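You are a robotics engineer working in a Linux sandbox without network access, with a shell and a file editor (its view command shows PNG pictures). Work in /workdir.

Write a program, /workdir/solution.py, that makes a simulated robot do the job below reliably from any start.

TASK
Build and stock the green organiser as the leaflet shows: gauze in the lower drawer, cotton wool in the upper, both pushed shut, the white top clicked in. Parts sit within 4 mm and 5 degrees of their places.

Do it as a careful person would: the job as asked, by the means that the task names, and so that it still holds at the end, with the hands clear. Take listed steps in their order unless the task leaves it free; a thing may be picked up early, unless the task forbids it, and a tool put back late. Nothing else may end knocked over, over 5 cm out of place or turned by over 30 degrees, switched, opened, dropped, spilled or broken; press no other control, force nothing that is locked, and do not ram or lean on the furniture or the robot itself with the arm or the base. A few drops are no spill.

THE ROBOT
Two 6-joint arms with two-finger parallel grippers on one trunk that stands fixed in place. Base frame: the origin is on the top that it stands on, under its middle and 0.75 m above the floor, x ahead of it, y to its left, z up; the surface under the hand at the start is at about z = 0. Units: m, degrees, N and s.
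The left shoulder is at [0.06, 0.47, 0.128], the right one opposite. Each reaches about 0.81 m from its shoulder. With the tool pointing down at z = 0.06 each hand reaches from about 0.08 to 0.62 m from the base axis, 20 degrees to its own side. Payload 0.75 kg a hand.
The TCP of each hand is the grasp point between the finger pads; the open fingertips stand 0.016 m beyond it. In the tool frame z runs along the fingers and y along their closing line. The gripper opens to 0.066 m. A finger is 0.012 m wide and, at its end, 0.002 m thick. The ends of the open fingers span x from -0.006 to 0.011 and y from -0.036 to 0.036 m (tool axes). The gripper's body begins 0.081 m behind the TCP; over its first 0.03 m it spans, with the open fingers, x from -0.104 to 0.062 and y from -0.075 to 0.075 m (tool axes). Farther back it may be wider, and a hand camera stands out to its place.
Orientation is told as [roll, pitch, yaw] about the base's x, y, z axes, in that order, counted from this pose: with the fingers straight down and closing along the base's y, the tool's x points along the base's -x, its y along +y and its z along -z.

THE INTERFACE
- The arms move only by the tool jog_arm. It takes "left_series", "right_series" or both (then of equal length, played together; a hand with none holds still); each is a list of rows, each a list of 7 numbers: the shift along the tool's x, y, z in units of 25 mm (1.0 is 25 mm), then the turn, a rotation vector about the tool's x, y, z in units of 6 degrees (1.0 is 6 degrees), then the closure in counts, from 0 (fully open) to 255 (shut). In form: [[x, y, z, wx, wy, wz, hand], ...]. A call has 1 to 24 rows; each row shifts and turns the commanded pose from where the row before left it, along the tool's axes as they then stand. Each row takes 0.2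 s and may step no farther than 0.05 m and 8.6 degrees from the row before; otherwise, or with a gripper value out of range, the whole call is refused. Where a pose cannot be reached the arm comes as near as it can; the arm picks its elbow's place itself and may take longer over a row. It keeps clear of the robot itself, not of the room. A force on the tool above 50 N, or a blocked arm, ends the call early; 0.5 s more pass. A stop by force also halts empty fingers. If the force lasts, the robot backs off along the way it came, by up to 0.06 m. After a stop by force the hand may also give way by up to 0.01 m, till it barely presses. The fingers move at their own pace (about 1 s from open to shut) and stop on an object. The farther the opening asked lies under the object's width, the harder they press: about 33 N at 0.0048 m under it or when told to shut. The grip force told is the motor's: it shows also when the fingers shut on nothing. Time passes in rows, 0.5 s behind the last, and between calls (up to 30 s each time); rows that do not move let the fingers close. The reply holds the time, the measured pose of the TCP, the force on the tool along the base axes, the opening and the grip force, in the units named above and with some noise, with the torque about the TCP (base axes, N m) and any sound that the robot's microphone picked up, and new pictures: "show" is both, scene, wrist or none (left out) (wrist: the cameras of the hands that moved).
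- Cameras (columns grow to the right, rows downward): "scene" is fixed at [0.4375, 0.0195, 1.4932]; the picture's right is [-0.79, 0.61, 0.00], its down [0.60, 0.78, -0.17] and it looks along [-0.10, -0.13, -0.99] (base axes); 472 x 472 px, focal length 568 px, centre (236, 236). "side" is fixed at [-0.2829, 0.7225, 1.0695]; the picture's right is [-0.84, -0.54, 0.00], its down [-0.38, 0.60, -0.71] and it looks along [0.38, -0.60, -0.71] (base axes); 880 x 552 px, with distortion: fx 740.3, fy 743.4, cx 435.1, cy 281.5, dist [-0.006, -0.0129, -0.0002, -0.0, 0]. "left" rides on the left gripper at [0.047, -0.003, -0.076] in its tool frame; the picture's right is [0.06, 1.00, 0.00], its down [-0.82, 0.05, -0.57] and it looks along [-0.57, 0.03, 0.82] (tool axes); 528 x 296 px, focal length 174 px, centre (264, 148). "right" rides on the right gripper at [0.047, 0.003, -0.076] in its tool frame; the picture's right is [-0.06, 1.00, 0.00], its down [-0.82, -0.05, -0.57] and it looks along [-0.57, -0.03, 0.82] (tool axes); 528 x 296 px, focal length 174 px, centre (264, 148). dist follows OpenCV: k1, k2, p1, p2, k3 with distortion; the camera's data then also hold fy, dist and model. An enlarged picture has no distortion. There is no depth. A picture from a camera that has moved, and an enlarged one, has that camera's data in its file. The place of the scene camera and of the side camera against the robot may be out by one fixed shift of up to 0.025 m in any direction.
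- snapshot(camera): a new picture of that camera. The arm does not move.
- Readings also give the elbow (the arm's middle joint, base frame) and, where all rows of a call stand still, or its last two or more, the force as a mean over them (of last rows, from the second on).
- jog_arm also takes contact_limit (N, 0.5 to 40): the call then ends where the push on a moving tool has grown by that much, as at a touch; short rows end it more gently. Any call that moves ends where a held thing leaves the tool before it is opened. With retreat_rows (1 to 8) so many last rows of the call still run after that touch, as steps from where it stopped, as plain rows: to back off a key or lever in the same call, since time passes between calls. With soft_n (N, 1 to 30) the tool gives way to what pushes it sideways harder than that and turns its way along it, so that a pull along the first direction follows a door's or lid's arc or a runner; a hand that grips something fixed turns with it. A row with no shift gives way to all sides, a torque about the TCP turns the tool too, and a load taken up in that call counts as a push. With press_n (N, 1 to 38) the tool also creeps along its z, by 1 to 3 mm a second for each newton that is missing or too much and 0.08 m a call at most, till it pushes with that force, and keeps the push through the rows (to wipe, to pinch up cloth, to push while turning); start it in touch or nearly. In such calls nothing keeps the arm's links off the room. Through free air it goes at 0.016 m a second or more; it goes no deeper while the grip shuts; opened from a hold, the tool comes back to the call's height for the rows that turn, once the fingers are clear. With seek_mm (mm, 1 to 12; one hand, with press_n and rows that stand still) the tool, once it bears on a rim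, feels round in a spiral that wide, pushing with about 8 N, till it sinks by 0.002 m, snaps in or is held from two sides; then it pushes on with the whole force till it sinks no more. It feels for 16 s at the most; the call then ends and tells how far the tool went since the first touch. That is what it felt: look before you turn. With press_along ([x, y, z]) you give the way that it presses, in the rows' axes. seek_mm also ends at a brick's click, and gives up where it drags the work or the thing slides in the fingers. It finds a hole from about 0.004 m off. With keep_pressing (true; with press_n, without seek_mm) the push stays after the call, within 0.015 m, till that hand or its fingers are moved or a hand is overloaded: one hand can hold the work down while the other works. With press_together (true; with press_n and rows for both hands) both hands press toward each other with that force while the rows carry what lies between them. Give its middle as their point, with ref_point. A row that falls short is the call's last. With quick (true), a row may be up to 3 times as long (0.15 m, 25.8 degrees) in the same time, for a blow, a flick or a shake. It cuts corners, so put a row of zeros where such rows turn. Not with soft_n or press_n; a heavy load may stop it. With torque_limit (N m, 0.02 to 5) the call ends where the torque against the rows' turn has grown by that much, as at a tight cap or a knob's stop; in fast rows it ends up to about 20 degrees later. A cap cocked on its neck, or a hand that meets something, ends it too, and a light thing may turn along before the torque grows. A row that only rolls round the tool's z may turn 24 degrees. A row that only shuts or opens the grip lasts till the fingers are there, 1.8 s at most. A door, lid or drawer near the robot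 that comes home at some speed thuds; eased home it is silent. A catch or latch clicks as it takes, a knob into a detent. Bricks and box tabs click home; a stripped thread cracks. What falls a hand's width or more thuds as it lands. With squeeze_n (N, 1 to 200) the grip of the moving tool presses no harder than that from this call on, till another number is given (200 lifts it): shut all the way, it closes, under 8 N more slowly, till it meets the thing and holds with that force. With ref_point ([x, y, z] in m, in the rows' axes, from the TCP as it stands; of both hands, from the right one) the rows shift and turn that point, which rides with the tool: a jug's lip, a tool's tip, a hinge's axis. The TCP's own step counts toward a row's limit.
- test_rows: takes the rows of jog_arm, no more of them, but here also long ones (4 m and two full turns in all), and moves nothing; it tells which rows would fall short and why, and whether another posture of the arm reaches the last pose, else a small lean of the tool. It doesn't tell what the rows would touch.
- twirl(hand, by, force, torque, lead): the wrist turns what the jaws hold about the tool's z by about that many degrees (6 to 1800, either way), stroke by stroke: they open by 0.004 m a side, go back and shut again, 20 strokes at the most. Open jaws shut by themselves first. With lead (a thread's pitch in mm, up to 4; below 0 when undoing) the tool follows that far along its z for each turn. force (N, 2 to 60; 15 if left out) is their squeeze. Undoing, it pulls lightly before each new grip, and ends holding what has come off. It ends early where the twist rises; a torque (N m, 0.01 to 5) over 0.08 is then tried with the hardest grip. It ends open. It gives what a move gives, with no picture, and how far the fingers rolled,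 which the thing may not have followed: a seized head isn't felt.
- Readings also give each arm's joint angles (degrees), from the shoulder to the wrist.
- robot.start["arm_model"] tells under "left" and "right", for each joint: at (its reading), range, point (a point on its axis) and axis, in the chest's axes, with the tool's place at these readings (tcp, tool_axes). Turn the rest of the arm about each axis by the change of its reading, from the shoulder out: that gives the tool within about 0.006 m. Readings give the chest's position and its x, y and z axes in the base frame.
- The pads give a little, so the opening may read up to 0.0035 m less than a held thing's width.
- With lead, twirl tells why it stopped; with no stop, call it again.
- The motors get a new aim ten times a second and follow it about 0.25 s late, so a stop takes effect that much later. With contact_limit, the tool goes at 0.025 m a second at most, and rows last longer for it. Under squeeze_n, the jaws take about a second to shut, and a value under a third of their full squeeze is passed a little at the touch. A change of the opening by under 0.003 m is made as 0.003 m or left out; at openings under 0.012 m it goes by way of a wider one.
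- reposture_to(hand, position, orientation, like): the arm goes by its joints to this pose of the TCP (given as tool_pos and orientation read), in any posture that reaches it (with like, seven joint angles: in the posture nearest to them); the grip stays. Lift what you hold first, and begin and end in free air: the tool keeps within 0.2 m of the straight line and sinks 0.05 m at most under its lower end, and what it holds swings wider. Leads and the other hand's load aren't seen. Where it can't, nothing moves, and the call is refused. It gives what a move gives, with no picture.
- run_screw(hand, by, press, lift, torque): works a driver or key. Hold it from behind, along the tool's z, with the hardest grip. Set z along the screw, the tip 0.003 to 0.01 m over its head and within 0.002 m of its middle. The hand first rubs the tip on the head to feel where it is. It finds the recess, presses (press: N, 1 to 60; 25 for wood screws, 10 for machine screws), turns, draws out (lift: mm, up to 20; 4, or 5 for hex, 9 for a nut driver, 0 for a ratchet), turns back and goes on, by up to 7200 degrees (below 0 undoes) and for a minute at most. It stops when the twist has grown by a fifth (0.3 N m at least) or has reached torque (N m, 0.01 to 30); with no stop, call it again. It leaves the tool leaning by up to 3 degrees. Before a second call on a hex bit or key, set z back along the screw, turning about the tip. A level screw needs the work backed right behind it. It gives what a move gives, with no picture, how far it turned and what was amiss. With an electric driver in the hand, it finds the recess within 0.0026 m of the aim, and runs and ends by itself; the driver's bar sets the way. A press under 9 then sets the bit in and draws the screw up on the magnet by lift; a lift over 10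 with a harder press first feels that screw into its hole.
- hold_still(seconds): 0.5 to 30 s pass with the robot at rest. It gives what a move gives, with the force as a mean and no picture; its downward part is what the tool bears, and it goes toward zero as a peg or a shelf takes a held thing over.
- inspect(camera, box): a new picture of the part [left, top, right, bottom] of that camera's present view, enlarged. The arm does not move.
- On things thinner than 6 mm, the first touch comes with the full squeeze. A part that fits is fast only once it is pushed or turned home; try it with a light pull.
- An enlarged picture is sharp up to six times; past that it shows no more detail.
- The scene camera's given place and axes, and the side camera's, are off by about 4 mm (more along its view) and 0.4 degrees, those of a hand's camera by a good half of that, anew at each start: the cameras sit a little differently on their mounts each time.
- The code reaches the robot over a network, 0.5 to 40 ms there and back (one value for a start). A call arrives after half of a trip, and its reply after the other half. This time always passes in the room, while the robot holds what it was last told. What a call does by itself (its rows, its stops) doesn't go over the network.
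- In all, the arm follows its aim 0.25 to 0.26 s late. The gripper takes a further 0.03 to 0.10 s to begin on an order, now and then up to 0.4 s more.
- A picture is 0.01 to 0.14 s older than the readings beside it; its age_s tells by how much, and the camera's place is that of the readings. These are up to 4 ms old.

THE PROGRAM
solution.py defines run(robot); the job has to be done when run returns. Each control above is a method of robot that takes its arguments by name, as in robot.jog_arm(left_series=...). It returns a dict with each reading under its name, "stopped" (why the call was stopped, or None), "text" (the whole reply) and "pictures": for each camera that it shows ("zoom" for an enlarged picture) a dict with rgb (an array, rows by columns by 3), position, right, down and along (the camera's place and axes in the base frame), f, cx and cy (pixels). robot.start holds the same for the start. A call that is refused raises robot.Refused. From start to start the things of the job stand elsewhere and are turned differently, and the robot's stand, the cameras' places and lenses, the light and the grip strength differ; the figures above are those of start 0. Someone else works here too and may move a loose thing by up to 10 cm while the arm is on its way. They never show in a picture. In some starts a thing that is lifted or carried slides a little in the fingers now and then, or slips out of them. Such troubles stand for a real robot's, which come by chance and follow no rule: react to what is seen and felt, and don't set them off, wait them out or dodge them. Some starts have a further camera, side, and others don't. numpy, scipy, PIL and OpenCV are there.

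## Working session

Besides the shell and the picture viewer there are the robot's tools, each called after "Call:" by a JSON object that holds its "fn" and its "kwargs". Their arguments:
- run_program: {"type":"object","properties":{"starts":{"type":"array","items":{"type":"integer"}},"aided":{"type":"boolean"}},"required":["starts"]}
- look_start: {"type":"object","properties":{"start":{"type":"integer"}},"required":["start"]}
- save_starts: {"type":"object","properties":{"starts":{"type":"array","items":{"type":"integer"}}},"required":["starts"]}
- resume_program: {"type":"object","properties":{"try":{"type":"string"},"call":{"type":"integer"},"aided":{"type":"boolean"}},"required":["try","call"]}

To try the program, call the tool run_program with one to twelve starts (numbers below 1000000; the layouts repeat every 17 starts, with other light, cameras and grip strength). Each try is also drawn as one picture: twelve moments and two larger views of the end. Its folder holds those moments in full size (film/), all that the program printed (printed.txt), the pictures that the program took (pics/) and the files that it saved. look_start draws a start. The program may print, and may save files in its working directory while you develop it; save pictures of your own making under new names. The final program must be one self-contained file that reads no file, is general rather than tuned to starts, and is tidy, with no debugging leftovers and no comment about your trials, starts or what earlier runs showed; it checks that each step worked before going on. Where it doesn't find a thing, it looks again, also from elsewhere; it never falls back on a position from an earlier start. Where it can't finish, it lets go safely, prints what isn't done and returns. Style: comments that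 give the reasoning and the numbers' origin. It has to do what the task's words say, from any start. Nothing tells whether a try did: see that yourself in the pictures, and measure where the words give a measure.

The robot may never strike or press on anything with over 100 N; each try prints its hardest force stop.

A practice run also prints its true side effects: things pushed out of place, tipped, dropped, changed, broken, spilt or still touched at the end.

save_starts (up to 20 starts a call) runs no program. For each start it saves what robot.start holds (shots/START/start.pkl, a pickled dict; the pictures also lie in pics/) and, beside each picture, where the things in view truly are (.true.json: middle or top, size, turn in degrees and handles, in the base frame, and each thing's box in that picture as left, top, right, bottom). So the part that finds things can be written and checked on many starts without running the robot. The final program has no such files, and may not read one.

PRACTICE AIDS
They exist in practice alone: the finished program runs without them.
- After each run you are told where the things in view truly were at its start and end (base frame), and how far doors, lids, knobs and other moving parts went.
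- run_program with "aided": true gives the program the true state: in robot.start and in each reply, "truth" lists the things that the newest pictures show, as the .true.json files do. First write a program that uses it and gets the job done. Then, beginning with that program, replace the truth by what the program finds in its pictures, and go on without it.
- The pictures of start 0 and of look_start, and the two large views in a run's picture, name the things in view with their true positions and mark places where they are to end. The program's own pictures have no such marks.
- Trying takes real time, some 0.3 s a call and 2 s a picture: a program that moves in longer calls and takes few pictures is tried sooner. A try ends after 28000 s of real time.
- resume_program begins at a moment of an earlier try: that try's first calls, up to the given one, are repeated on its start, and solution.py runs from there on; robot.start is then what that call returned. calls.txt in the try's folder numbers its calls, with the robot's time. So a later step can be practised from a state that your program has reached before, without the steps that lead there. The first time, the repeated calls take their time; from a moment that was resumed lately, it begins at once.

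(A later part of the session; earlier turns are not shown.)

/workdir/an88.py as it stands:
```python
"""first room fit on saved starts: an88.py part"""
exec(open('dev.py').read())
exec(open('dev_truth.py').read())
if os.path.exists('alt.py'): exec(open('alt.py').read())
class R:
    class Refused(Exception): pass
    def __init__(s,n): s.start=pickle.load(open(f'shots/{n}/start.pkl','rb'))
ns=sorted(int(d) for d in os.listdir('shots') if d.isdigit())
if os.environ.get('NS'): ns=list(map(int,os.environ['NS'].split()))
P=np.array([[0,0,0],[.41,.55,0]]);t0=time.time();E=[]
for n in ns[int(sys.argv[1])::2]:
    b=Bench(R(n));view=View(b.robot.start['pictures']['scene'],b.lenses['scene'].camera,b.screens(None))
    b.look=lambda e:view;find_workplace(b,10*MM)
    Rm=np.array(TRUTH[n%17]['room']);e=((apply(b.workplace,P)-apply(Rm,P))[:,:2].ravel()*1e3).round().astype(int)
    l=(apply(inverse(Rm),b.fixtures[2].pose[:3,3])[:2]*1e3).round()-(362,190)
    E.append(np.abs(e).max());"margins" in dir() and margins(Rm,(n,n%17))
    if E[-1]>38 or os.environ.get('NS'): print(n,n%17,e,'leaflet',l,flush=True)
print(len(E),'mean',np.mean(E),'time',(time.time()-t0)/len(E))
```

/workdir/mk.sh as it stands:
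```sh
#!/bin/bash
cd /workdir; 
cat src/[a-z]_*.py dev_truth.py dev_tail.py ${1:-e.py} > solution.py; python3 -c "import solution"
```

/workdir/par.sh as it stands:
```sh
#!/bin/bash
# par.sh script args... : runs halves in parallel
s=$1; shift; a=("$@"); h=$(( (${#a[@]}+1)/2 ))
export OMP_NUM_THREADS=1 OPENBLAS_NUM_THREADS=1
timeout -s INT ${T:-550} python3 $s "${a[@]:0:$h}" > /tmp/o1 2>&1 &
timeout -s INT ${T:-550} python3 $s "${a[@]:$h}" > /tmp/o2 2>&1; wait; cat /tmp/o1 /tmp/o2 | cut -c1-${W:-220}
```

View /workdir/v/a.png

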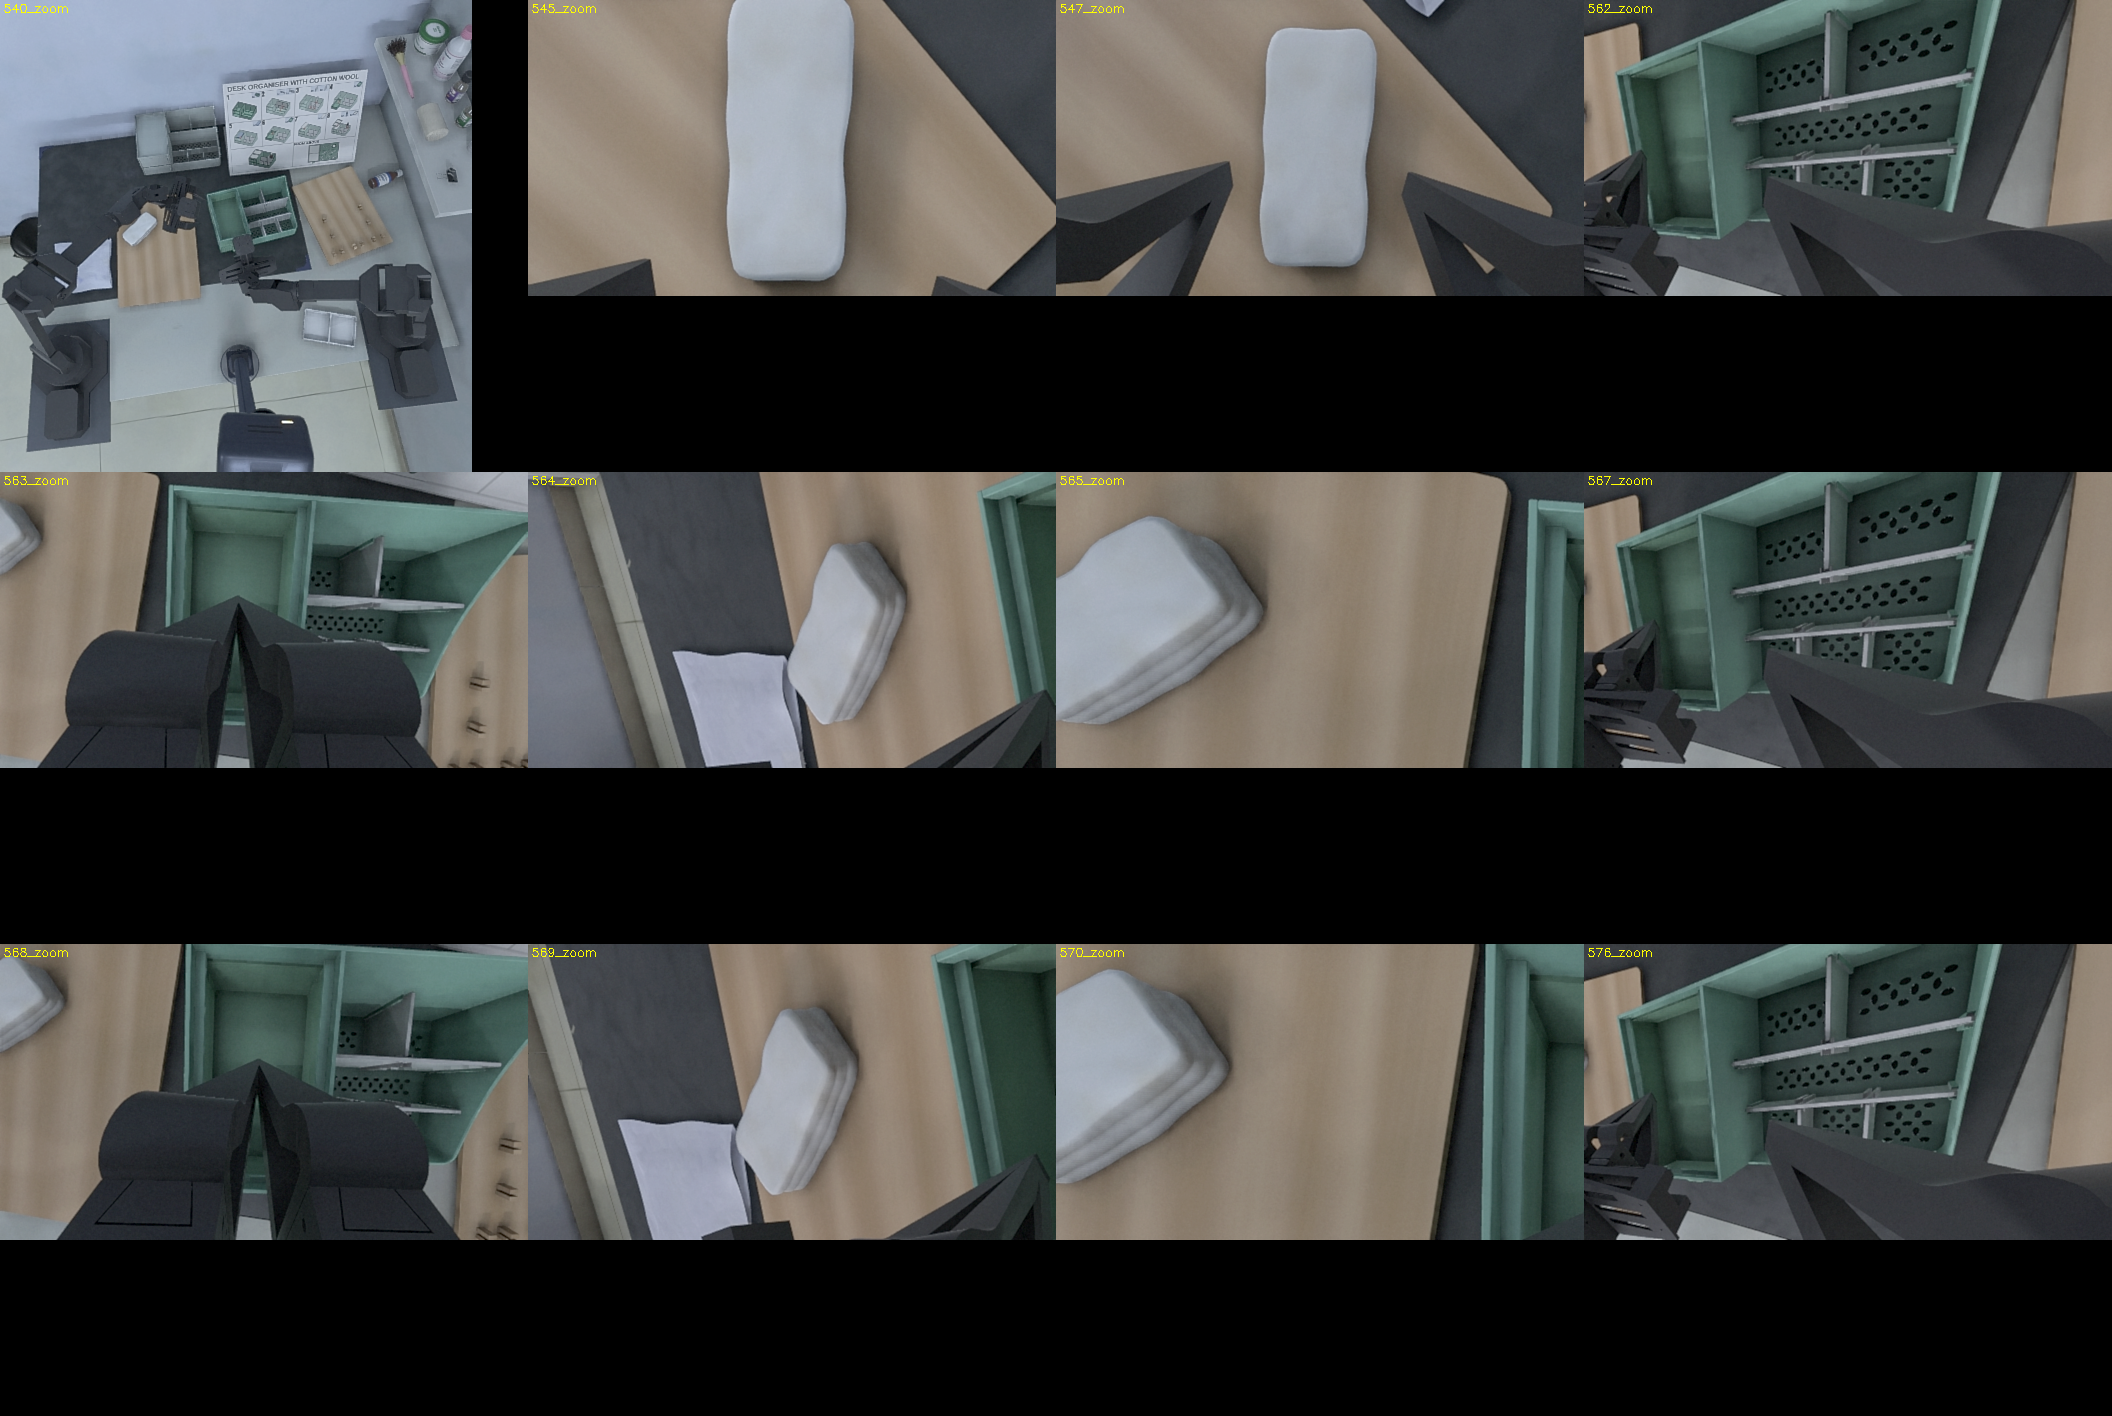

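```bash
cd /workdir && NS="242 4 21 38" ./par.sh an88.py 0 1; ./mk.sh; df -h /workdir | tail -1
```

```text
242 4 [ 8  7 10  5] leaflet [6. 4.]
21 4 [ -9  -6 -13  -3] leaflet [-19.  -3.]
2 mean 11.5 time 3.1808215379714966
4 4 [  7 -14   9 -15] leaflet [  9. -14.]
38 4 [ 4 12 -5 19] leaflet [ 0. 18.]
2 mean 17.0 time 3.906453490257263
/dev/vda        252G   18G   64G  23% /
```

Call:
{"fn": "run_program", "kwargs": {"starts": [240,242,246,247,248,249,250,251,252,253,254,255], "aided": true}}

```text
start 240: the program ran to its end; ended at 1299 s after 823 calls; force stops 0; side effects: none; picture: runs/042_start240/film.png
truly, at the start (base frame, m): green organiser shell middle [0.427, -0.088, 0.049], turned -81.0 degrees; tall long divider middle [0.416, -0.374, 0.04], turned -75.0 degrees; low long divider middle [0.363, -0.388, 0.028], turned -75.0 degrees; tall short divider middle [0.326, -0.468, 0.037], turned -75.0 degrees; low short divider middle [0.291, -0.334, 0.027], turned -75.0 degrees; low short divider middle [0.309, -0.401, 0.027], turned -75.0 degrees; surgical spirit bottle middle [0.526, -0.539, 0.015], turned 16.0 degrees; green drawer middle [0.239, 0.235, 0.027], turned 58.0 degrees; green drawer middle [0.194, -0.029, 0.018], turned 69.0 degrees; gauze pack middle [0.522, 0.142, 0.018], turned 58.0 degrees; folded cotton wool middle [0.43, 0.263, 0.02], turned 44.0 degrees; organiser top middle [0.072, -0.267, 0.006], turned -15.0 degrees; binder clip middle [0.33, -0.493, 0.395], turned -7.0 degrees; binder clip jaw middle [0.33, -0.5, 0.403], turned to -0.0 degrees (shut 0.0, open 40.0); divider board middle [0.421, -0.372, 0.009], turned -75.0 degrees; white plastic pouch middle [0.336, 0.438, 0.004]
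truly, at the end (base frame, m): green organiser shell middle [0.428, -0.09, 0.049], turned -82.0 degrees; tall long divider middle [0.453, -0.132, 0.034], turned 98.0 degrees; low long divider middle [0.411, -0.137, 0.023], turned 98.0 degrees; tall short divider middle [0.482, -0.128, 0.031], turned 9.0 degrees; low short divider middle [0.381, -0.117, 0.021], turned 9.0 degrees; low short divider middle [0.389, -0.166, 0.021], turned 9.0 degrees; surgical spirit bottle middle [0.488, -0.166, 0.057], turned 113.0 degrees; green drawer middle [0.409, -0.015, 0.066], turned -82.0 degrees; green drawer middle [0.409, -0.015, 0.021], turned -82.0 degrees; gauze pack middle [0.414, -0.015, 0.014], turned 98.0 degrees; folded cotton wool middle [0.415, -0.015, 0.061], turned -82.0 degrees; organiser top middle [0.417, -0.015, 0.102], turned 98.0 degrees; clear tape middle [0.338, 0.371, 0.007]; white plastic pouch middle [0.336, 0.438, 0.004]; drawer board middle [0.371, 0.216, 0.003], turned -89.0 degrees; binder clip middle [0.33, -0.493, 0.395], turned -7.0 degrees
truly, parts that move: binder clip jaw turns from 0 (shut) to 40 (open) degrees: -0 at the start, -0 to -0 on the way, -0 at the end; upper organiser drawer slides from 0 (shut) to 127 (open) mm: 0 at the start, 0 to 0 on the way, 0 at the end; lower organiser drawer slides from 0 (shut) to 127 (open) mm: 1.5 at the start, 1.5 to 1.5 on the way, 1.5 at the end

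start 242: the program ran to its end; ended at 1133 s after 674 calls; force stops 0; side effects: none; picture: runs/042_start242/film.png
truly, at the start (base frame, m): green organiser shell middle [0.36, -0.057, 0.05], turned -86.0 degrees; tall long divider middle [0.326, -0.351, 0.041], turned -86.0 degrees; low long divider middle [0.271, -0.355, 0.029], turned -86.0 degrees; tall short divider middle [0.22, -0.426, 0.038], turned -86.0 degrees; low short divider middle [0.21, -0.288, 0.028], turned -86.0 degrees; low short divider middle [0.215, -0.357, 0.028], turned -86.0 degrees; surgical spirit bottle middle [0.457, -0.243, 0.063], turned 3.0 degrees; green drawer middle [0.316, 0.279, 0.028], turned -93.0 degrees; green drawer middle [0.134, 0.017, 0.019], turned -22.0 degrees; gauze pack middle [0.494, 0.292, 0.018], turned 74.0 degrees; folded cotton wool middle [0.338, 0.153, 0.02], turned 163.0 degrees; organiser top middle [0.438, -0.367, 0.015], turned 78.0 degrees; binder clip middle [0.275, -0.498, 0.396], turned -10.0 degrees; drawer board middle [0.385, 0.218, 0.003], turned -93.0 degrees; divider board middle [0.331, -0.351, 0.009], turned -86.0 degrees; muscle gel tube middle [0.334, -0.581, 0.441], turned 180.0 degrees
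truly, at the end (base frame, m): green organiser shell middle [0.36, -0.057, 0.05], turned -86.0 degrees; tall long divider middle [0.382, -0.101, 0.035], turned 94.0 degrees; low long divider middle [0.34, -0.104, 0.024], turned -86.0 degrees; tall short divider middle [0.411, -0.099, 0.032], turned 4.0 degrees; low short divider middle [0.311, -0.08, 0.022], turned -176.0 degrees; low short divider middle [0.315, -0.13, 0.022], turned 4.0 degrees; surgical spirit bottle middle [0.414, -0.137, 0.058], turned 67.0 degrees; green drawer middle [0.348, 0.02, 0.067], turned -86.0 degrees; green drawer middle [0.346, 0.019, 0.022], turned -86.0 degrees; gauze pack middle [0.355, 0.016, 0.015], turned 95.0 degrees; folded cotton wool middle [0.352, 0.019, 0.062], turned 93.0 degrees; organiser top middle [0.355, 0.019, 0.102], turned -86.0 degrees; binder clip middle [0.275, -0.498, 0.396], turned -10.0 degrees; muscle gel tube middle [0.334, -0.581, 0.441], turned 180.0 degrees; divider board middle [0.329, -0.351, 0.009], turned -86.0 degrees; glue stick middle [0.254, -0.58, 0.437], turned 180.0 degrees
truly, parts that move: upper organiser drawer slides from 0 (shut) to 122 (open) mm: 0 at the start, 0 to 0 on the way, 0 at the end; binder clip jaw turns from 0 (shut) to 40 (open) degrees: -0 at the start, -0 to -0 on the way, -0 at the end; lower organiser drawer slides from 0 (shut) to 122 (open) mm: 1.4 at the start, 1.4 to 1.4 on the way, 1.4 at the end

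start 246: the program ran to its end; ended at 1159 s after 704 calls; force stops 0; side effects: none; picture: runs/042_start246/film.png
truly, at the start (base frame, m): green organiser shell middle [0.397, -0.074, 0.043], turned -90.0 degrees; tall long divider middle [0.324, -0.339, 0.034], turned -98.0 degrees; low long divider middle [0.268, -0.331, 0.024], turned -98.0 degrees; tall short divider middle [0.204, -0.389, 0.033], turned -98.0 degrees; low short divider middle [0.223, -0.253, 0.022], turned -98.0 degrees; low short divider middle [0.214, -0.321, 0.022], turned -98.0 degrees; surgical spirit bottle middle [0.373, -0.294, 0.057], turned 154.0 degrees; green drawer middle [0.263, 0.293, 0.02], turned 91.0 degrees; green drawer middle [0.153, 0.106, 0.018], turned -166.0 degrees; gauze pack middle [0.442, 0.167, 0.011], turned 92.0 degrees; folded cotton wool middle [0.514, 0.25, 0.013], turned -69.0 degrees; organiser top middle [0.413, -0.475, 0.007], turned -101.0 degrees; white plastic pouch middle [0.332, 0.429, -0.002]; clear tape middle [0.331, 0.362, 0.001]; binder clip middle [0.279, -0.501, 0.39], turned -10.0 degrees; binder clip jaw middle [0.277, -0.508, 0.399], turned to -0.0 degrees (shut 0.0, open 40.0)
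truly, at the end (base frame, m): green organiser shell middle [0.401, -0.066, 0.043], turned -90.0 degrees; tall long divider middle [0.42, -0.112, 0.028], turned 90.0 degrees; low long divider middle [0.378, -0.111, 0.017], turned 90.0 degrees; tall short divider middle [0.448, -0.112, 0.025], turned 0.0 degrees; low short divider middle [0.351, -0.087, 0.015], turned 1.0 degrees; low short divider middle [0.351, -0.136, 0.015], turned 1.0 degrees; surgical spirit bottle middle [0.449, -0.15, 0.05], turned 134.0 degrees; green drawer middle [0.393, 0.008, 0.06], turned -90.0 degrees; green drawer middle [0.393, 0.008, 0.014], turned -90.0 degrees; gauze pack middle [0.398, 0.007, 0.008], turned -90.0 degrees; folded cotton wool middle [0.4, 0.007, 0.055], turned -90.0 degrees; organiser top middle [0.4, 0.009, 0.094], turned -90.0 degrees; clear tape middle [0.331, 0.362, 0.001]; white plastic pouch middle [0.332, 0.429, -0.002]; drawer board middle [0.352, 0.202, -0.004], turned -95.0 degrees; upper organiser drawer middle [0.694, 0.171, 0.055], slid to 0.0 (shut 0.0, open 0.123)
truly, parts that move: binder clip jaw turns from 0 (shut) to 40 (open) degrees: -0 at the start, -0 to -0 on the way, -0 at the end; upper organiser drawer slides from 0 (shut) to 123 (open) mm: 0 at the start, 0 to 0 on the way, 0 at the end; lower organiser drawer slides from 0 (shut) to 123 (open) mm: 1.4 at the start, 1.4 to 1.4 on the way, 1.4 at the end

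start 247: the program ran to its end; ended at 1171 s after 686 calls; force stops 0; side effects: none; picture: runs/042_start247/film.png
truly, at the start (base frame, m): green organiser shell middle [0.398, -0.109, 0.052], turned -99.0 degrees; tall long divider middle [0.325, -0.39, 0.043], turned -87.0 degrees; low long divider middle [0.269, -0.393, 0.031], turned -87.0 degrees; tall short divider middle [0.215, -0.466, 0.04], turned -87.0 degrees; low short divider middle [0.207, -0.324, 0.029], turned -87.0 degrees; low short divider middle [0.211, -0.395, 0.029], turned -87.0 degrees; surgical spirit bottle middle [0.59, 0.078, 0.058], turned 104.0 degrees; green drawer middle [0.346, 0.23, 0.029], turned -157.0 degrees; green drawer middle [0.153, -0.007, 0.02], turned 157.0 degrees; gauze pack middle [0.5, 0.16, 0.019], turned 76.0 degrees; folded cotton wool middle [0.547, 0.272, 0.021], turned -167.0 degrees; organiser top middle [0.417, -0.479, 0.017], turned -12.0 degrees; drawer board middle [0.391, 0.19, 0.004], turned -99.0 degrees; binder clip middle [0.257, -0.506, 0.397], turned -15.0 degrees; binder clip jaw middle [0.255, -0.513, 0.405], turned to -0.0 degrees (shut 0.0, open 40.0); divider board middle [0.331, -0.39, 0.011], turned -87.0 degrees
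truly, at the end (base frame, m): green organiser shell middle [0.393, -0.109, 0.052], turned -99.0 degrees; tall long divider middle [0.405, -0.158, 0.037], turned -99.0 degrees; low long divider middle [0.362, -0.151, 0.025], turned -99.0 degrees; tall short divider middle [0.434, -0.162, 0.034], turned -9.0 degrees; low short divider middle [0.339, -0.122, 0.024], turned -9.0 degrees; low short divider middle [0.331, -0.173, 0.024], turned -9.0 degrees; surgical spirit bottle middle [0.429, -0.2, 0.06], turned 82.0 degrees; green drawer middle [0.394, -0.03, 0.07], turned -99.0 degrees; green drawer middle [0.397, -0.031, 0.023], turned -99.0 degrees; gauze pack middle [0.402, -0.03, 0.016], turned 81.0 degrees; folded cotton wool middle [0.403, -0.028, 0.065], turned -99.0 degrees; organiser top middle [0.405, -0.032, 0.106], turned 81.0 degrees; clear tape middle [0.383, 0.349, 0.009]; white plastic pouch middle [0.39, 0.415, 0.006]; drawer board middle [0.391, 0.19, 0.004], turned -99.0 degrees
truly, parts that move: binder clip jaw turns from 0 (shut) to 40 (open) degrees: -0 at the start, -0 to -0 on the way, -0 at the end; upper organiser drawer slides from 0 (shut) to 129 (open) mm: 0 at the start, 0 to 0 on the way, 0 at the end; lower organiser drawer slides from 0 (shut) to 129 (open) mm: 1.5 at the start, 1.5 to 1.5 on the way, 1.5 at the end

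start 248: the program ran to its end; ended at 1061 s after 683 calls; force stops 0; side effects: none; picture: runs/042_start248/film.png
truly, at the start (base frame, m): green organiser shell middle [0.372, -0.062, 0.048], turned -88.0 degrees; tall long divider middle [0.395, -0.394, 0.039], turned -75.0 degrees; low long divider middle [0.343, -0.408, 0.027], turned -75.0 degrees; tall short divider middle [0.307, -0.488, 0.036], turned -75.0 degrees; low short divider middle [0.271, -0.355, 0.026], turned -75.0 degrees; low short divider middle [0.289, -0.421, 0.026], turned -75.0 degrees; surgical spirit bottle middle [0.501, -0.043, 0.053], turned -103.0 degrees; green drawer middle [0.259, 0.255, 0.026], turned -85.0 degrees; green drawer middle [0.212, 0.094, 0.026], turned 9.0 degrees; gauze pack middle [0.416, 0.157, 0.017], turned 14.0 degrees; folded cotton wool middle [0.52, 0.256, 0.017], turned -147.0 degrees; organiser top middle [0.488, -0.397, 0.014], turned 15.0 degrees; drawer board middle [0.343, 0.199, 0.002], turned -85.0 degrees; divider board middle [0.401, -0.392, 0.008], turned -75.0 degrees; clear tape middle [0.29, 0.35, 0.006]; upper organiser drawer middle [0.67, 0.2, 0.063], slid to 0.0 (shut 0.0, open 0.128)
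truly, at the end (base frame, m): green organiser shell middle [0.375, -0.06, 0.048], turned -88.0 degrees; tall long divider middle [0.394, -0.105, 0.033], turned 92.0 degrees; low long divider middle [0.352, -0.106, 0.022], turned -88.0 degrees; tall short divider middle [0.422, -0.103, 0.03], turned 2.0 degrees; low short divider middle [0.325, -0.082, 0.02], turned 1.0 degrees; low short divider middle [0.326, -0.131, 0.02], turned 1.0 degrees; surgical spirit bottle middle [0.424, -0.142, 0.056], turned -132.0 degrees; green drawer middle [0.365, 0.016, 0.065], turned -88.0 degrees; green drawer middle [0.364, 0.015, 0.02], turned -89.0 degrees; gauze pack middle [0.373, 0.016, 0.013], turned 92.0 degrees; folded cotton wool middle [0.376, 0.016, 0.06], turned -88.0 degrees; organiser top middle [0.373, 0.016, 0.1], turned 91.0 degrees; drawer board middle [0.343, 0.199, 0.002], turned -85.0 degrees; clear tape middle [0.29, 0.35, 0.006]
truly, parts that move: upper organiser drawer slides from 0 (shut) to 128 (open) mm: 0 at the start, 0 to 0 on the way, 0 at the end; lower organiser drawer slides from 0 (shut) to 128 (open) mm: 1.5 at the start, 1.5 to 1.5 on the way, 1.5 at the end

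start 249: the program ran to its end; ended at 1035 s after 673 calls; force stops 0; side effects: none; picture: runs/042_start249/film.png
truly, at the start (base frame, m): green organiser shell middle [0.402, -0.09, 0.056], turned -93.0 degrees; tall long divider middle [0.329, -0.369, 0.046], turned -94.0 degrees; low long divider middle [0.266, -0.365, 0.033], turned -94.0 degrees; tall short divider middle [0.2, -0.436, 0.042], turned -94.0 degrees; low short divider middle [0.21, -0.283, 0.031], turned -94.0 degrees; low short divider middle [0.205, -0.359, 0.031], turned -94.0 degrees; surgical spirit bottle middle [0.477, -0.271, 0.071], turned -85.0 degrees; green drawer middle [0.283, 0.257, 0.03], turned -97.0 degrees; green drawer middle [0.269, 0.141, 0.03], turned -97.0 degrees; gauze pack middle [0.499, 0.121, 0.019], turned 12.0 degrees; folded cotton wool middle [0.529, 0.273, 0.021], turned -2.0 degrees; organiser top middle [0.449, -0.407, 0.018], turned 31.0 degrees; binder clip middle [0.267, -0.512, 0.398], turned -13.0 degrees; binder clip jaw middle [0.266, -0.519, 0.406], turned to -0.0 degrees (shut 0.0, open 40.0); white plastic pouch middle [0.356, 0.415, 0.006]; divider board middle [0.333, -0.369, 0.011], turned -94.0 degrees
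truly, at the end (base frame, m): green organiser shell middle [0.408, -0.093, 0.056], turned -93.0 degrees; tall long divider middle [0.426, -0.144, 0.039], turned -93.0 degrees; low long divider middle [0.379, -0.142, 0.027], turned -93.0 degrees; tall short divider middle [0.458, -0.146, 0.036], turned -3.0 degrees; low short divider middle [0.352, -0.113, 0.025], turned 177.0 degrees; low short divider middle [0.348, -0.168, 0.025], turned -3.0 degrees; surgical spirit bottle middle [0.455, -0.188, 0.065], turned -42.0 degrees; green drawer middle [0.404, -0.01, 0.075], turned -93.0 degrees; green drawer middle [0.404, -0.008, 0.024], turned -93.0 degrees; gauze pack middle [0.409, -0.011, 0.017], turned 89.0 degrees; folded cotton wool middle [0.412, -0.009, 0.069], turned 87.0 degrees; organiser top middle [0.413, -0.009, 0.113], turned 87.0 degrees; white plastic pouch middle [0.356, 0.415, 0.006]; clear tape middle [0.352, 0.349, 0.008]; drawer board middle [0.354, 0.189, 0.004], turned -97.0 degrees
truly, parts that move: binder clip jaw turns from 0 (shut) to 40 (open) degrees: -0 at the start, -0 to -0 on the way, -0 at the end; upper organiser drawer slides from 0 (shut) to 121 (open) mm: -0 at the start, -0 to -0 on the way, -0 at the end; lower organiser drawer slides from 0 (shut) to 121 (open) mm: 1.4 at the start, 1.4 to 1.4 on the way, 1.4 at the end

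start 250: the program ran to its end; ended at 1543 s after 912 calls; force stops 1, the hardest at 50 N; side effects: none; picture: runs/042_start250/film.png
truly, at the start (base frame, m): green organiser shell middle [0.408, -0.106, 0.049], turned -104.0 degrees; tall long divider middle [0.346, -0.375, 0.04], turned -97.0 degrees; low long divider middle [0.292, -0.368, 0.029], turned -97.0 degrees; tall short divider middle [0.228, -0.428, 0.037], turned -97.0 degrees; low short divider middle [0.245, -0.292, 0.027], turned -97.0 degrees; low short divider middle [0.237, -0.36, 0.027], turned -97.0 degrees; surgical spirit bottle middle [0.196, -0.024, 0.054], turned -29.0 degrees; green drawer middle [0.282, 0.255, 0.027], turned -94.0 degrees; green drawer middle [0.171, 0.136, 0.026], turned 80.0 degrees; gauze pack middle [0.525, 0.095, 0.016], turned 127.0 degrees; folded cotton wool middle [0.529, 0.26, 0.019], turned 60.0 degrees; organiser top middle [0.054, -0.22, 0.006], turned 174.0 degrees; divider board middle [0.351, -0.376, 0.009], turned -97.0 degrees; binder clip middle [0.26, -0.51, 0.396], turned -13.0 degrees; organiser leaflet middle [0.65, -0.283, 0.132], turned -93.0 degrees; drawer board middle [0.355, 0.185, 0.002], turned -94.0 degrees
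truly, at the end (base frame, m): green organiser shell middle [0.393, -0.121, 0.049], turned -102.0 degrees; tall long divider middle [0.403, -0.169, 0.034], turned -102.0 degrees; low long divider middle [0.361, -0.16, 0.023], turned -102.0 degrees; tall short divider middle [0.431, -0.175, 0.031], turned -13.0 degrees; low short divider middle [0.341, -0.13, 0.021], turned 168.0 degrees; low short divider middle [0.331, -0.179, 0.021], turned -11.0 degrees; surgical spirit bottle middle [0.426, -0.214, 0.057], turned -138.0 degrees; green drawer middle [0.402, -0.045, 0.066], turned -102.0 degrees; green drawer middle [0.402, -0.044, 0.021], turned -102.0 degrees; gauze pack middle [0.41, -0.048, 0.014], turned 78.0 degrees; folded cotton wool middle [0.411, -0.046, 0.061], turned 78.0 degrees; organiser top middle [0.409, -0.047, 0.101], turned -102.0 degrees; white plastic pouch middle [0.355, 0.416, 0.004]; clear tape middle [0.351, 0.349, 0.007]; drawer board middle [0.355, 0.185, 0.002], turned -94.0 degrees; upper organiser drawer middle [0.705, 0.143, 0.062], slid to -0.0 (shut 0.0, open 0.124)
truly, parts that move: binder clip jaw turns from 0 (shut) to 40 (open) degrees: -0 at the start, -0 to -0 on the way, -0 at the end; upper organiser drawer slides from 0 (shut) to 124 (open) mm: -0 at the start, -0 to -0 on the way, -0 at the end; lower organiser drawer slides from 0 (shut) to 124 (open) mm: 1.4 at the start, 1.4 to 1.4 on the way, 1.4 at the end

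start 251: the program ran to its end; ended at 1159 s after 697 calls; force stops 0; side effects: none; picture: runs/042_start251/film.png
truly, at the start (base frame, m): green organiser shell middle [0.408, -0.037, 0.047], turned -76.0 degrees; tall long divider middle [0.366, -0.331, 0.038], turned -92.0 degrees; low long divider middle [0.309, -0.329, 0.026], turned -92.0 degrees; tall short divider middle [0.248, -0.398, 0.035], turned -92.0 degrees; low short divider middle [0.253, -0.254, 0.024], turned -92.0 degrees; low short divider middle [0.25, -0.325, 0.024], turned -92.0 degrees; surgical spirit bottle middle [0.278, -0.161, 0.053], turned 9.0 degrees; green drawer middle [0.241, 0.324, 0.024], turned 105.0 degrees; green drawer middle [0.172, 0.183, 0.023], turned -91.0 degrees; gauze pack middle [0.39, 0.186, 0.014], turned 66.0 degrees; folded cotton wool middle [0.519, 0.232, 0.016], turned 147.0 degrees; organiser top middle [0.491, -0.359, 0.011], turned -179.0 degrees; binder clip middle [0.338, -0.444, 0.391], turned -5.0 degrees; binder clip jaw middle [0.337, -0.451, 0.399], turned to -0.0 degrees (shut 0.0, open 40.0); divider board middle [0.372, -0.331, 0.005], turned -92.0 degrees; drawer board middle [0.346, 0.268, -0.002], turned -84.0 degrees
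truly, at the end (base frame, m): green organiser shell middle [0.407, -0.04, 0.047], turned -76.0 degrees; tall long divider middle [0.438, -0.081, 0.032], turned 104.0 degrees; low long divider middle [0.395, -0.092, 0.02], turned -76.0 degrees; tall short divider middle [0.467, -0.073, 0.029], turned 15.0 degrees; low short divider middle [0.362, -0.074, 0.018], turned -165.0 degrees; low short divider middle [0.376, -0.124, 0.018], turned 15.0 degrees; surgical spirit bottle middle [0.478, -0.112, 0.056], turned 7.0 degrees; green drawer middle [0.38, 0.034, 0.065], turned -75.0 degrees; green drawer middle [0.38, 0.034, 0.018], turned -76.0 degrees; gauze pack middle [0.386, 0.036, 0.01], turned 104.0 degrees; folded cotton wool middle [0.39, 0.036, 0.06], turned 105.0 degrees; organiser top middle [0.388, 0.037, 0.102], turned -76.0 degrees; clear tape middle [0.309, 0.42, 0.003]; white plastic pouch middle [0.304, 0.486, 0.0]; drawer board middle [0.346, 0.268, -0.002], turned -84.0 degrees; binder clip middle [0.338, -0.444, 0.391], turned -5.0 degrees
truly, parts that move: binder clip jaw turns from 0 (shut) to 40 (open) degrees: -0 at the start, -0 to -0 on the way, -0 at the end; upper organiser drawer slides from 0 (shut) to 124 (open) mm: -0 at the start, -0 to -0 on the way, -0 at the end; lower organiser drawer slides from 0 (shut) to 124 (open) mm: 1.4 at the start, 1.4 to 1.4 on the way, 1.4 at the end

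start 252: the program ran to its end; ended at 1079 s after 701 calls; force stops 0; side effects: none; picture: runs/042_start252/film.png
truly, at the start (base frame, m): green organiser shell middle [0.381, -0.144, 0.053], turned -92.0 degrees; tall long divider middle [0.336, -0.455, 0.043], turned -103.0 degrees; low long divider middle [0.281, -0.442, 0.032], turned -103.0 degrees; tall short divider middle [0.208, -0.497, 0.04], turned -103.0 degrees; low short divider middle [0.242, -0.358, 0.03], turned -103.0 degrees; low short divider middle [0.226, -0.427, 0.03], turned -103.0 degrees; surgical spirit bottle middle [0.224, -0.243, 0.058], turned 149.0 degrees; green drawer middle [0.314, 0.217, 0.03], turned -92.0 degrees; green drawer middle [0.187, 0.062, 0.028], turned -54.0 degrees; gauze pack middle [0.541, 0.093, 0.02], turned 133.0 degrees; folded cotton wool middle [0.522, 0.219, 0.022], turned 89.0 degrees; organiser top middle [0.425, -0.45, 0.017], turned -30.0 degrees; binder clip middle [0.276, -0.567, 0.399], turned -12.0 degrees; binder clip jaw middle [0.274, -0.574, 0.407], turned to -0.0 degrees (shut 0.0, open 40.0); white plastic pouch middle [0.355, 0.361, 0.006]; divider board middle [0.342, -0.456, 0.011], turned -103.0 degrees
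truly, at the end (base frame, m): green organiser shell middle [0.425, -0.153, 0.053], turned -97.0 degrees; tall long divider middle [0.438, -0.202, 0.037], turned -97.0 degrees; low long divider middle [0.395, -0.197, 0.026], turned 83.0 degrees; tall short divider middle [0.468, -0.206, 0.035], turned -7.0 degrees; low short divider middle [0.371, -0.167, 0.024], turned -8.0 degrees; low short divider middle [0.364, -0.219, 0.024], turned -8.0 degrees; surgical spirit bottle middle [0.462, -0.245, 0.061], turned -86.0 degrees; green drawer middle [0.427, -0.074, 0.07], turned -97.0 degrees; green drawer middle [0.427, -0.075, 0.023], turned -97.0 degrees; gauze pack middle [0.432, -0.077, 0.016], turned 84.0 degrees; folded cotton wool middle [0.435, -0.074, 0.065], turned 83.0 degrees; organiser top middle [0.435, -0.075, 0.106], turned 83.0 degrees; binder clip middle [0.276, -0.567, 0.399], turned -12.0 degrees; binder clip jaw middle [0.274, -0.574, 0.407], turned to -0.0 degrees (shut 0.0, open 40.0); white plastic pouch middle [0.355, 0.361, 0.006]; cotton wool middle [0.355, 0.364, 0.006], its own corners [[0.297, 0.431, 0.004], [0.292, 0.301, 0.004], [0.415, 0.295, 0.004], [0.419, 0.428, 0.004]], 100% lying open
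truly, parts that move: binder clip jaw turns from 0 (shut) to 40 (open) degrees: -0 at the start, -0 to -0 on the way, -0 at the end; upper organiser drawer slides from 0 (shut) to 127 (open) mm: 0 at the start, 0 to 0 on the way, 0 at the end; lower organiser drawer slides from 0 (shut) to 127 (open) mm: 1.5 at the start, 1.5 to 1.5 on the way, 1.5 at the end

start 253: the program ran to its end; ended at 1521 s after 884 calls; force stops 0; side effects: none; picture: runs/042_start253/film.png
truly, at the start (base frame, m): green organiser shell middle [0.386, -0.1, 0.051], turned -85.0 degrees; tall long divider middle [0.396, -0.393, 0.041], turned -86.0 degrees; low long divider middle [0.334, -0.398, 0.029], turned -86.0 degrees; tall short divider middle [0.278, -0.477, 0.038], turned -86.0 degrees; low short divider middle [0.267, -0.325, 0.027], turned -86.0 degrees; low short divider middle [0.273, -0.4, 0.027], turned -86.0 degrees; surgical spirit bottle middle [0.212, -0.36, 0.057], turned 34.0 degrees; green drawer middle [0.167, 0.205, 0.026], turned 148.0 degrees; green drawer middle [0.177, 0.023, 0.023], turned 85.0 degrees; gauze pack middle [0.537, 0.068, 0.011], turned -38.0 degrees; folded cotton wool middle [0.387, 0.096, 0.018], turned 144.0 degrees; organiser top middle [0.508, -0.366, 0.013], turned 14.0 degrees; binder clip middle [0.322, -0.53, 0.394], turned -5.0 degrees; white plastic pouch middle [0.293, 0.401, 0.001]; divider board middle [0.4, -0.393, 0.007], turned -86.0 degrees; glue stick middle [0.308, -0.613, 0.432], turned -175.0 degrees
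truly, at the end (base frame, m): green organiser shell middle [0.368, -0.137, 0.051], turned -84.0 degrees; tall long divider middle [0.393, -0.184, 0.035], turned 96.0 degrees; low long divider middle [0.346, -0.189, 0.023], turned -84.0 degrees; tall short divider middle [0.425, -0.181, 0.032], turned 6.0 degrees; low short divider middle [0.315, -0.165, 0.021], turned 6.0 degrees; low short divider middle [0.321, -0.219, 0.021], turned -174.0 degrees; surgical spirit bottle middle [0.429, -0.223, 0.06], turned -123.0 degrees; green drawer middle [0.351, -0.054, 0.07], turned -84.0 degrees; green drawer middle [0.351, -0.056, 0.02], turned -84.0 degrees; gauze pack middle [0.356, -0.054, 0.012], turned -84.0 degrees; folded cotton wool middle [0.359, -0.052, 0.065], turned -84.0 degrees; organiser top middle [0.359, -0.054, 0.108], turned 96.0 degrees; white plastic pouch middle [0.293, 0.401, 0.001]; clear tape middle [0.297, 0.334, 0.004]; drawer board middle [0.333, 0.177, 0.0], turned -85.0 degrees; upper organiser drawer middle [0.676, 0.18, 0.062], slid to 0.0 (shut 0.0, open 0.13)
truly, parts that move: upper organiser drawer slides from 0 (shut) to 130 (open) mm: 0 at the start, 0 to 0 on the way, 0 at the end; lower organiser drawer slides from 0 (shut) to 130 (open) mm: 1.5 at the start, 1.5 to 1.5 on the way, 1.5 at the end

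start 254: the program ran to its end; ended at 1281 s after 786 calls; force stops 0; side effects: none; picture: runs/042_start254/film.png
truly, at the start (base frame, m): green organiser shell middle [0.396, -0.084, 0.052], turned -94.0 degrees; tall long divider middle [0.333, -0.378, 0.041], turned -97.0 degrees; low long divider middle [0.271, -0.37, 0.029], turned -97.0 degrees; tall short divider middle [0.2, -0.438, 0.038], turned -97.0 degrees; low short divider middle [0.219, -0.284, 0.027], turned -97.0 degrees; low short divider middle [0.21, -0.36, 0.027], turned -97.0 degrees; surgical spirit bottle middle [0.098, -0.297, 0.057], turned 65.0 degrees; green drawer middle [0.24, 0.233, 0.025], turned 82.0 degrees; green drawer middle [0.208, 0.066, 0.024], turned -32.0 degrees; gauze pack middle [0.368, 0.106, 0.014], turned -70.0 degrees; folded cotton wool middle [0.514, 0.205, 0.017], turned 66.0 degrees; organiser top middle [0.44, -0.489, 0.013], turned 26.0 degrees; binder clip middle [0.25, -0.502, 0.392], turned -14.0 degrees; binder clip jaw middle [0.248, -0.509, 0.401], turned to -0.0 degrees (shut 0.0, open 40.0); white plastic pouch middle [0.365, 0.422, 0.001]; divider board middle [0.338, -0.379, 0.006], turned -97.0 degrees
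truly, at the end (base frame, m): green organiser shell middle [0.386, -0.1, 0.052], turned -96.0 degrees; tall long divider middle [0.402, -0.152, 0.035], turned -96.0 degrees; low long divider middle [0.355, -0.148, 0.022], turned -96.0 degrees; tall short divider middle [0.434, -0.156, 0.032], turned -6.0 degrees; low short divider middle [0.329, -0.117, 0.02], turned 174.0 degrees; low short divider middle [0.323, -0.173, 0.02], turned -6.0 degrees; surgical spirit bottle middle [0.43, -0.198, 0.06], turned 72.0 degrees; green drawer middle [0.386, -0.016, 0.071], turned -96.0 degrees; green drawer middle [0.386, -0.014, 0.02], turned -96.0 degrees; gauze pack middle [0.395, -0.016, 0.012], turned 84.0 degrees; folded cotton wool middle [0.398, -0.015, 0.065], turned 84.0 degrees; organiser top middle [0.395, -0.015, 0.11], turned 84.0 degrees; clear tape middle [0.359, 0.356, 0.004]; white plastic pouch middle [0.365, 0.422, 0.001]; drawer board middle [0.387, 0.198, -0.001], turned -94.0 degrees; upper organiser drawer middle [0.709, 0.142, 0.059], slid to -0.0 (shut 0.0, open 0.125)
truly, parts that move: binder clip jaw turns from 0 (shut) to 40 (open) degrees: -0 at the start, -0 to -0 on the way, -0 at the end; upper organiser drawer slides from 0 (shut) to 125 (open) mm: -0 at the start, -0 to -0 on the way, -0 at the end; lower organiser drawer slides from 0 (shut) to 125 (open) mm: 1.4 at the start, 1.4 to 1.4 on the way, 1.4 at the end

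start 255: the program ran to its end; ended at 442 s after 93 calls; force stops 0; side effects: none; picture: runs/042_start255/film.png
truly, at the start (base frame, m): green organiser shell middle [0.368, -0.09, 0.051], turned -82.0 degrees; tall long divider middle [0.323, -0.381, 0.042], turned -86.0 degrees; low long divider middle [0.268, -0.384, 0.03], turned -86.0 degrees; tall short divider middle [0.217, -0.455, 0.039], turned -86.0 degrees; low short divider middle [0.208, -0.317, 0.029], turned -86.0 degrees; low short divider middle [0.212, -0.386, 0.029], turned -86.0 degrees; surgical spirit bottle middle [0.205, -0.08, 0.056], turned 8.0 degrees; green drawer middle [0.243, 0.243, 0.029], turned -90.0 degrees; green drawer middle [0.167, 0.086, 0.029], turned -158.0 degrees; gauze pack middle [0.463, 0.121, 0.019], turned -155.0 degrees; folded cotton wool middle [0.453, 0.276, 0.021], turned 165.0 degrees; organiser top middle [0.433, -0.492, 0.016], turned -6.0 degrees; divider board middle [0.328, -0.38, 0.01], turned -86.0 degrees; organiser leaflet middle [0.608, -0.296, 0.134], turned -92.0 degrees; binder clip middle [0.243, -0.538, 0.398], turned -9.0 degrees; drawer board middle [0.317, 0.181, 0.004], turned -90.0 degrees
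truly, at the end (base frame, m): green organiser shell middle [0.368, -0.09, 0.051], turned -82.0 degrees; tall long divider middle [0.323, -0.381, 0.042], turned -86.0 degrees; low long divider middle [0.268, -0.384, 0.03], turned -86.0 degrees; tall short divider middle [0.217, -0.455, 0.039], turned -86.0 degrees; low short divider middle [0.208, -0.317, 0.029], turned -86.0 degrees; low short divider middle [0.212, -0.386, 0.029], turned -86.0 degrees; surgical spirit bottle middle [0.205, -0.08, 0.056], turned 8.0 degrees; green drawer middle [0.243, 0.243, 0.029], turned -90.0 degrees; green drawer middle [0.167, 0.086, 0.029], turned -158.0 degrees; gauze pack middle [0.463, 0.121, 0.019], turned -155.0 degrees; folded cotton wool middle [0.453, 0.276, 0.021], turned 165.0 degrees; organiser top middle [0.433, -0.492, 0.016], turned -6.0 degrees; binder clip middle [0.243, -0.538, 0.398], turned -9.0 degrees; white plastic pouch middle [0.279, 0.393, 0.006]; clear tape middle [0.279, 0.326, 0.009]; divider board middle [0.328, -0.38, 0.01], turned -86.0 degrees
truly, parts that move: upper organiser drawer slides from 0 (shut) to 122 (open) mm: -0 at the start, -0 to -0 on the way, -0 at the end; lower organiser drawer slides from 0 (shut) to 122 (open) mm: 1.4 at the start, 1.4 to 1.4 on the way, 1.4 at the end
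```

```bash
cd /workdir && ls runs | grep '^042_' && W=200 ./ev.sh 042_start255 | grep -v '^$'; cat ev.sh
```

```text
042_start240
042_start242
042_start246
042_start247
042_start248
042_start249
042_start250
042_start251
042_start252
042_start253
042_start254
042_start255
== 042_start255
[395s c52] get_bearings shell err [-1.82 -2.91 -1.78 -0.17 0.13 -0.5 ] 1.021/1.021 room [-23.96 40.47 -4.36]
tall long divider: no arm can get there
Stopped, the tall long divider could not be put in its place. Not done: tall long divider, low long divider, left short divider, right short divider, tall short divider, lower drawer, gauze, upper dra
[1404s c92] VERDICT tld(237,-104,6;-4) lld(232,-116,6;-4) lsd(182,-140,6;-4) lsd(132,-140,6;-4) tsd(295,-248,6;-4) gd(-126,-167,7;14) gd(-126,-167,-38;14) gau(-120,125,5;17) fol(-275,136,-40;-23) spi(
[1404s c92] end
#!/bin/bash
# events of runs (ALL=1: with DONE lines)
for r in "$@"; do echo "== $r"; grep . /workdir/runs/$r/printed.txt | grep -v '^ ' | grep -v '] fit \|adjust\|] measure\|__init__\|] hover\|roll_call \[\]\|clear_view\|] take\|] plan [A-Za-z]*Job\|] unpack\|examine .* True\|reach_for' | grep -v "${ALL:-do DONE [A-Za-z]*Job}" | sed 's/  */ /g; s/\[ /[/g; s/array//g; s/do DONE [A-Za-z]*Job//; s/ \[(.*//; s/ at \[.* z \[.*//' | uniq | cut -c1-${W:-130}; done
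```

```bash
cd /workdir && wc -l runs/042_start255/printed.txt && cut -c1-220 runs/042_start255/printed.txt | tail -80
```

```text
3135 runs/042_start255/printed.txt
```

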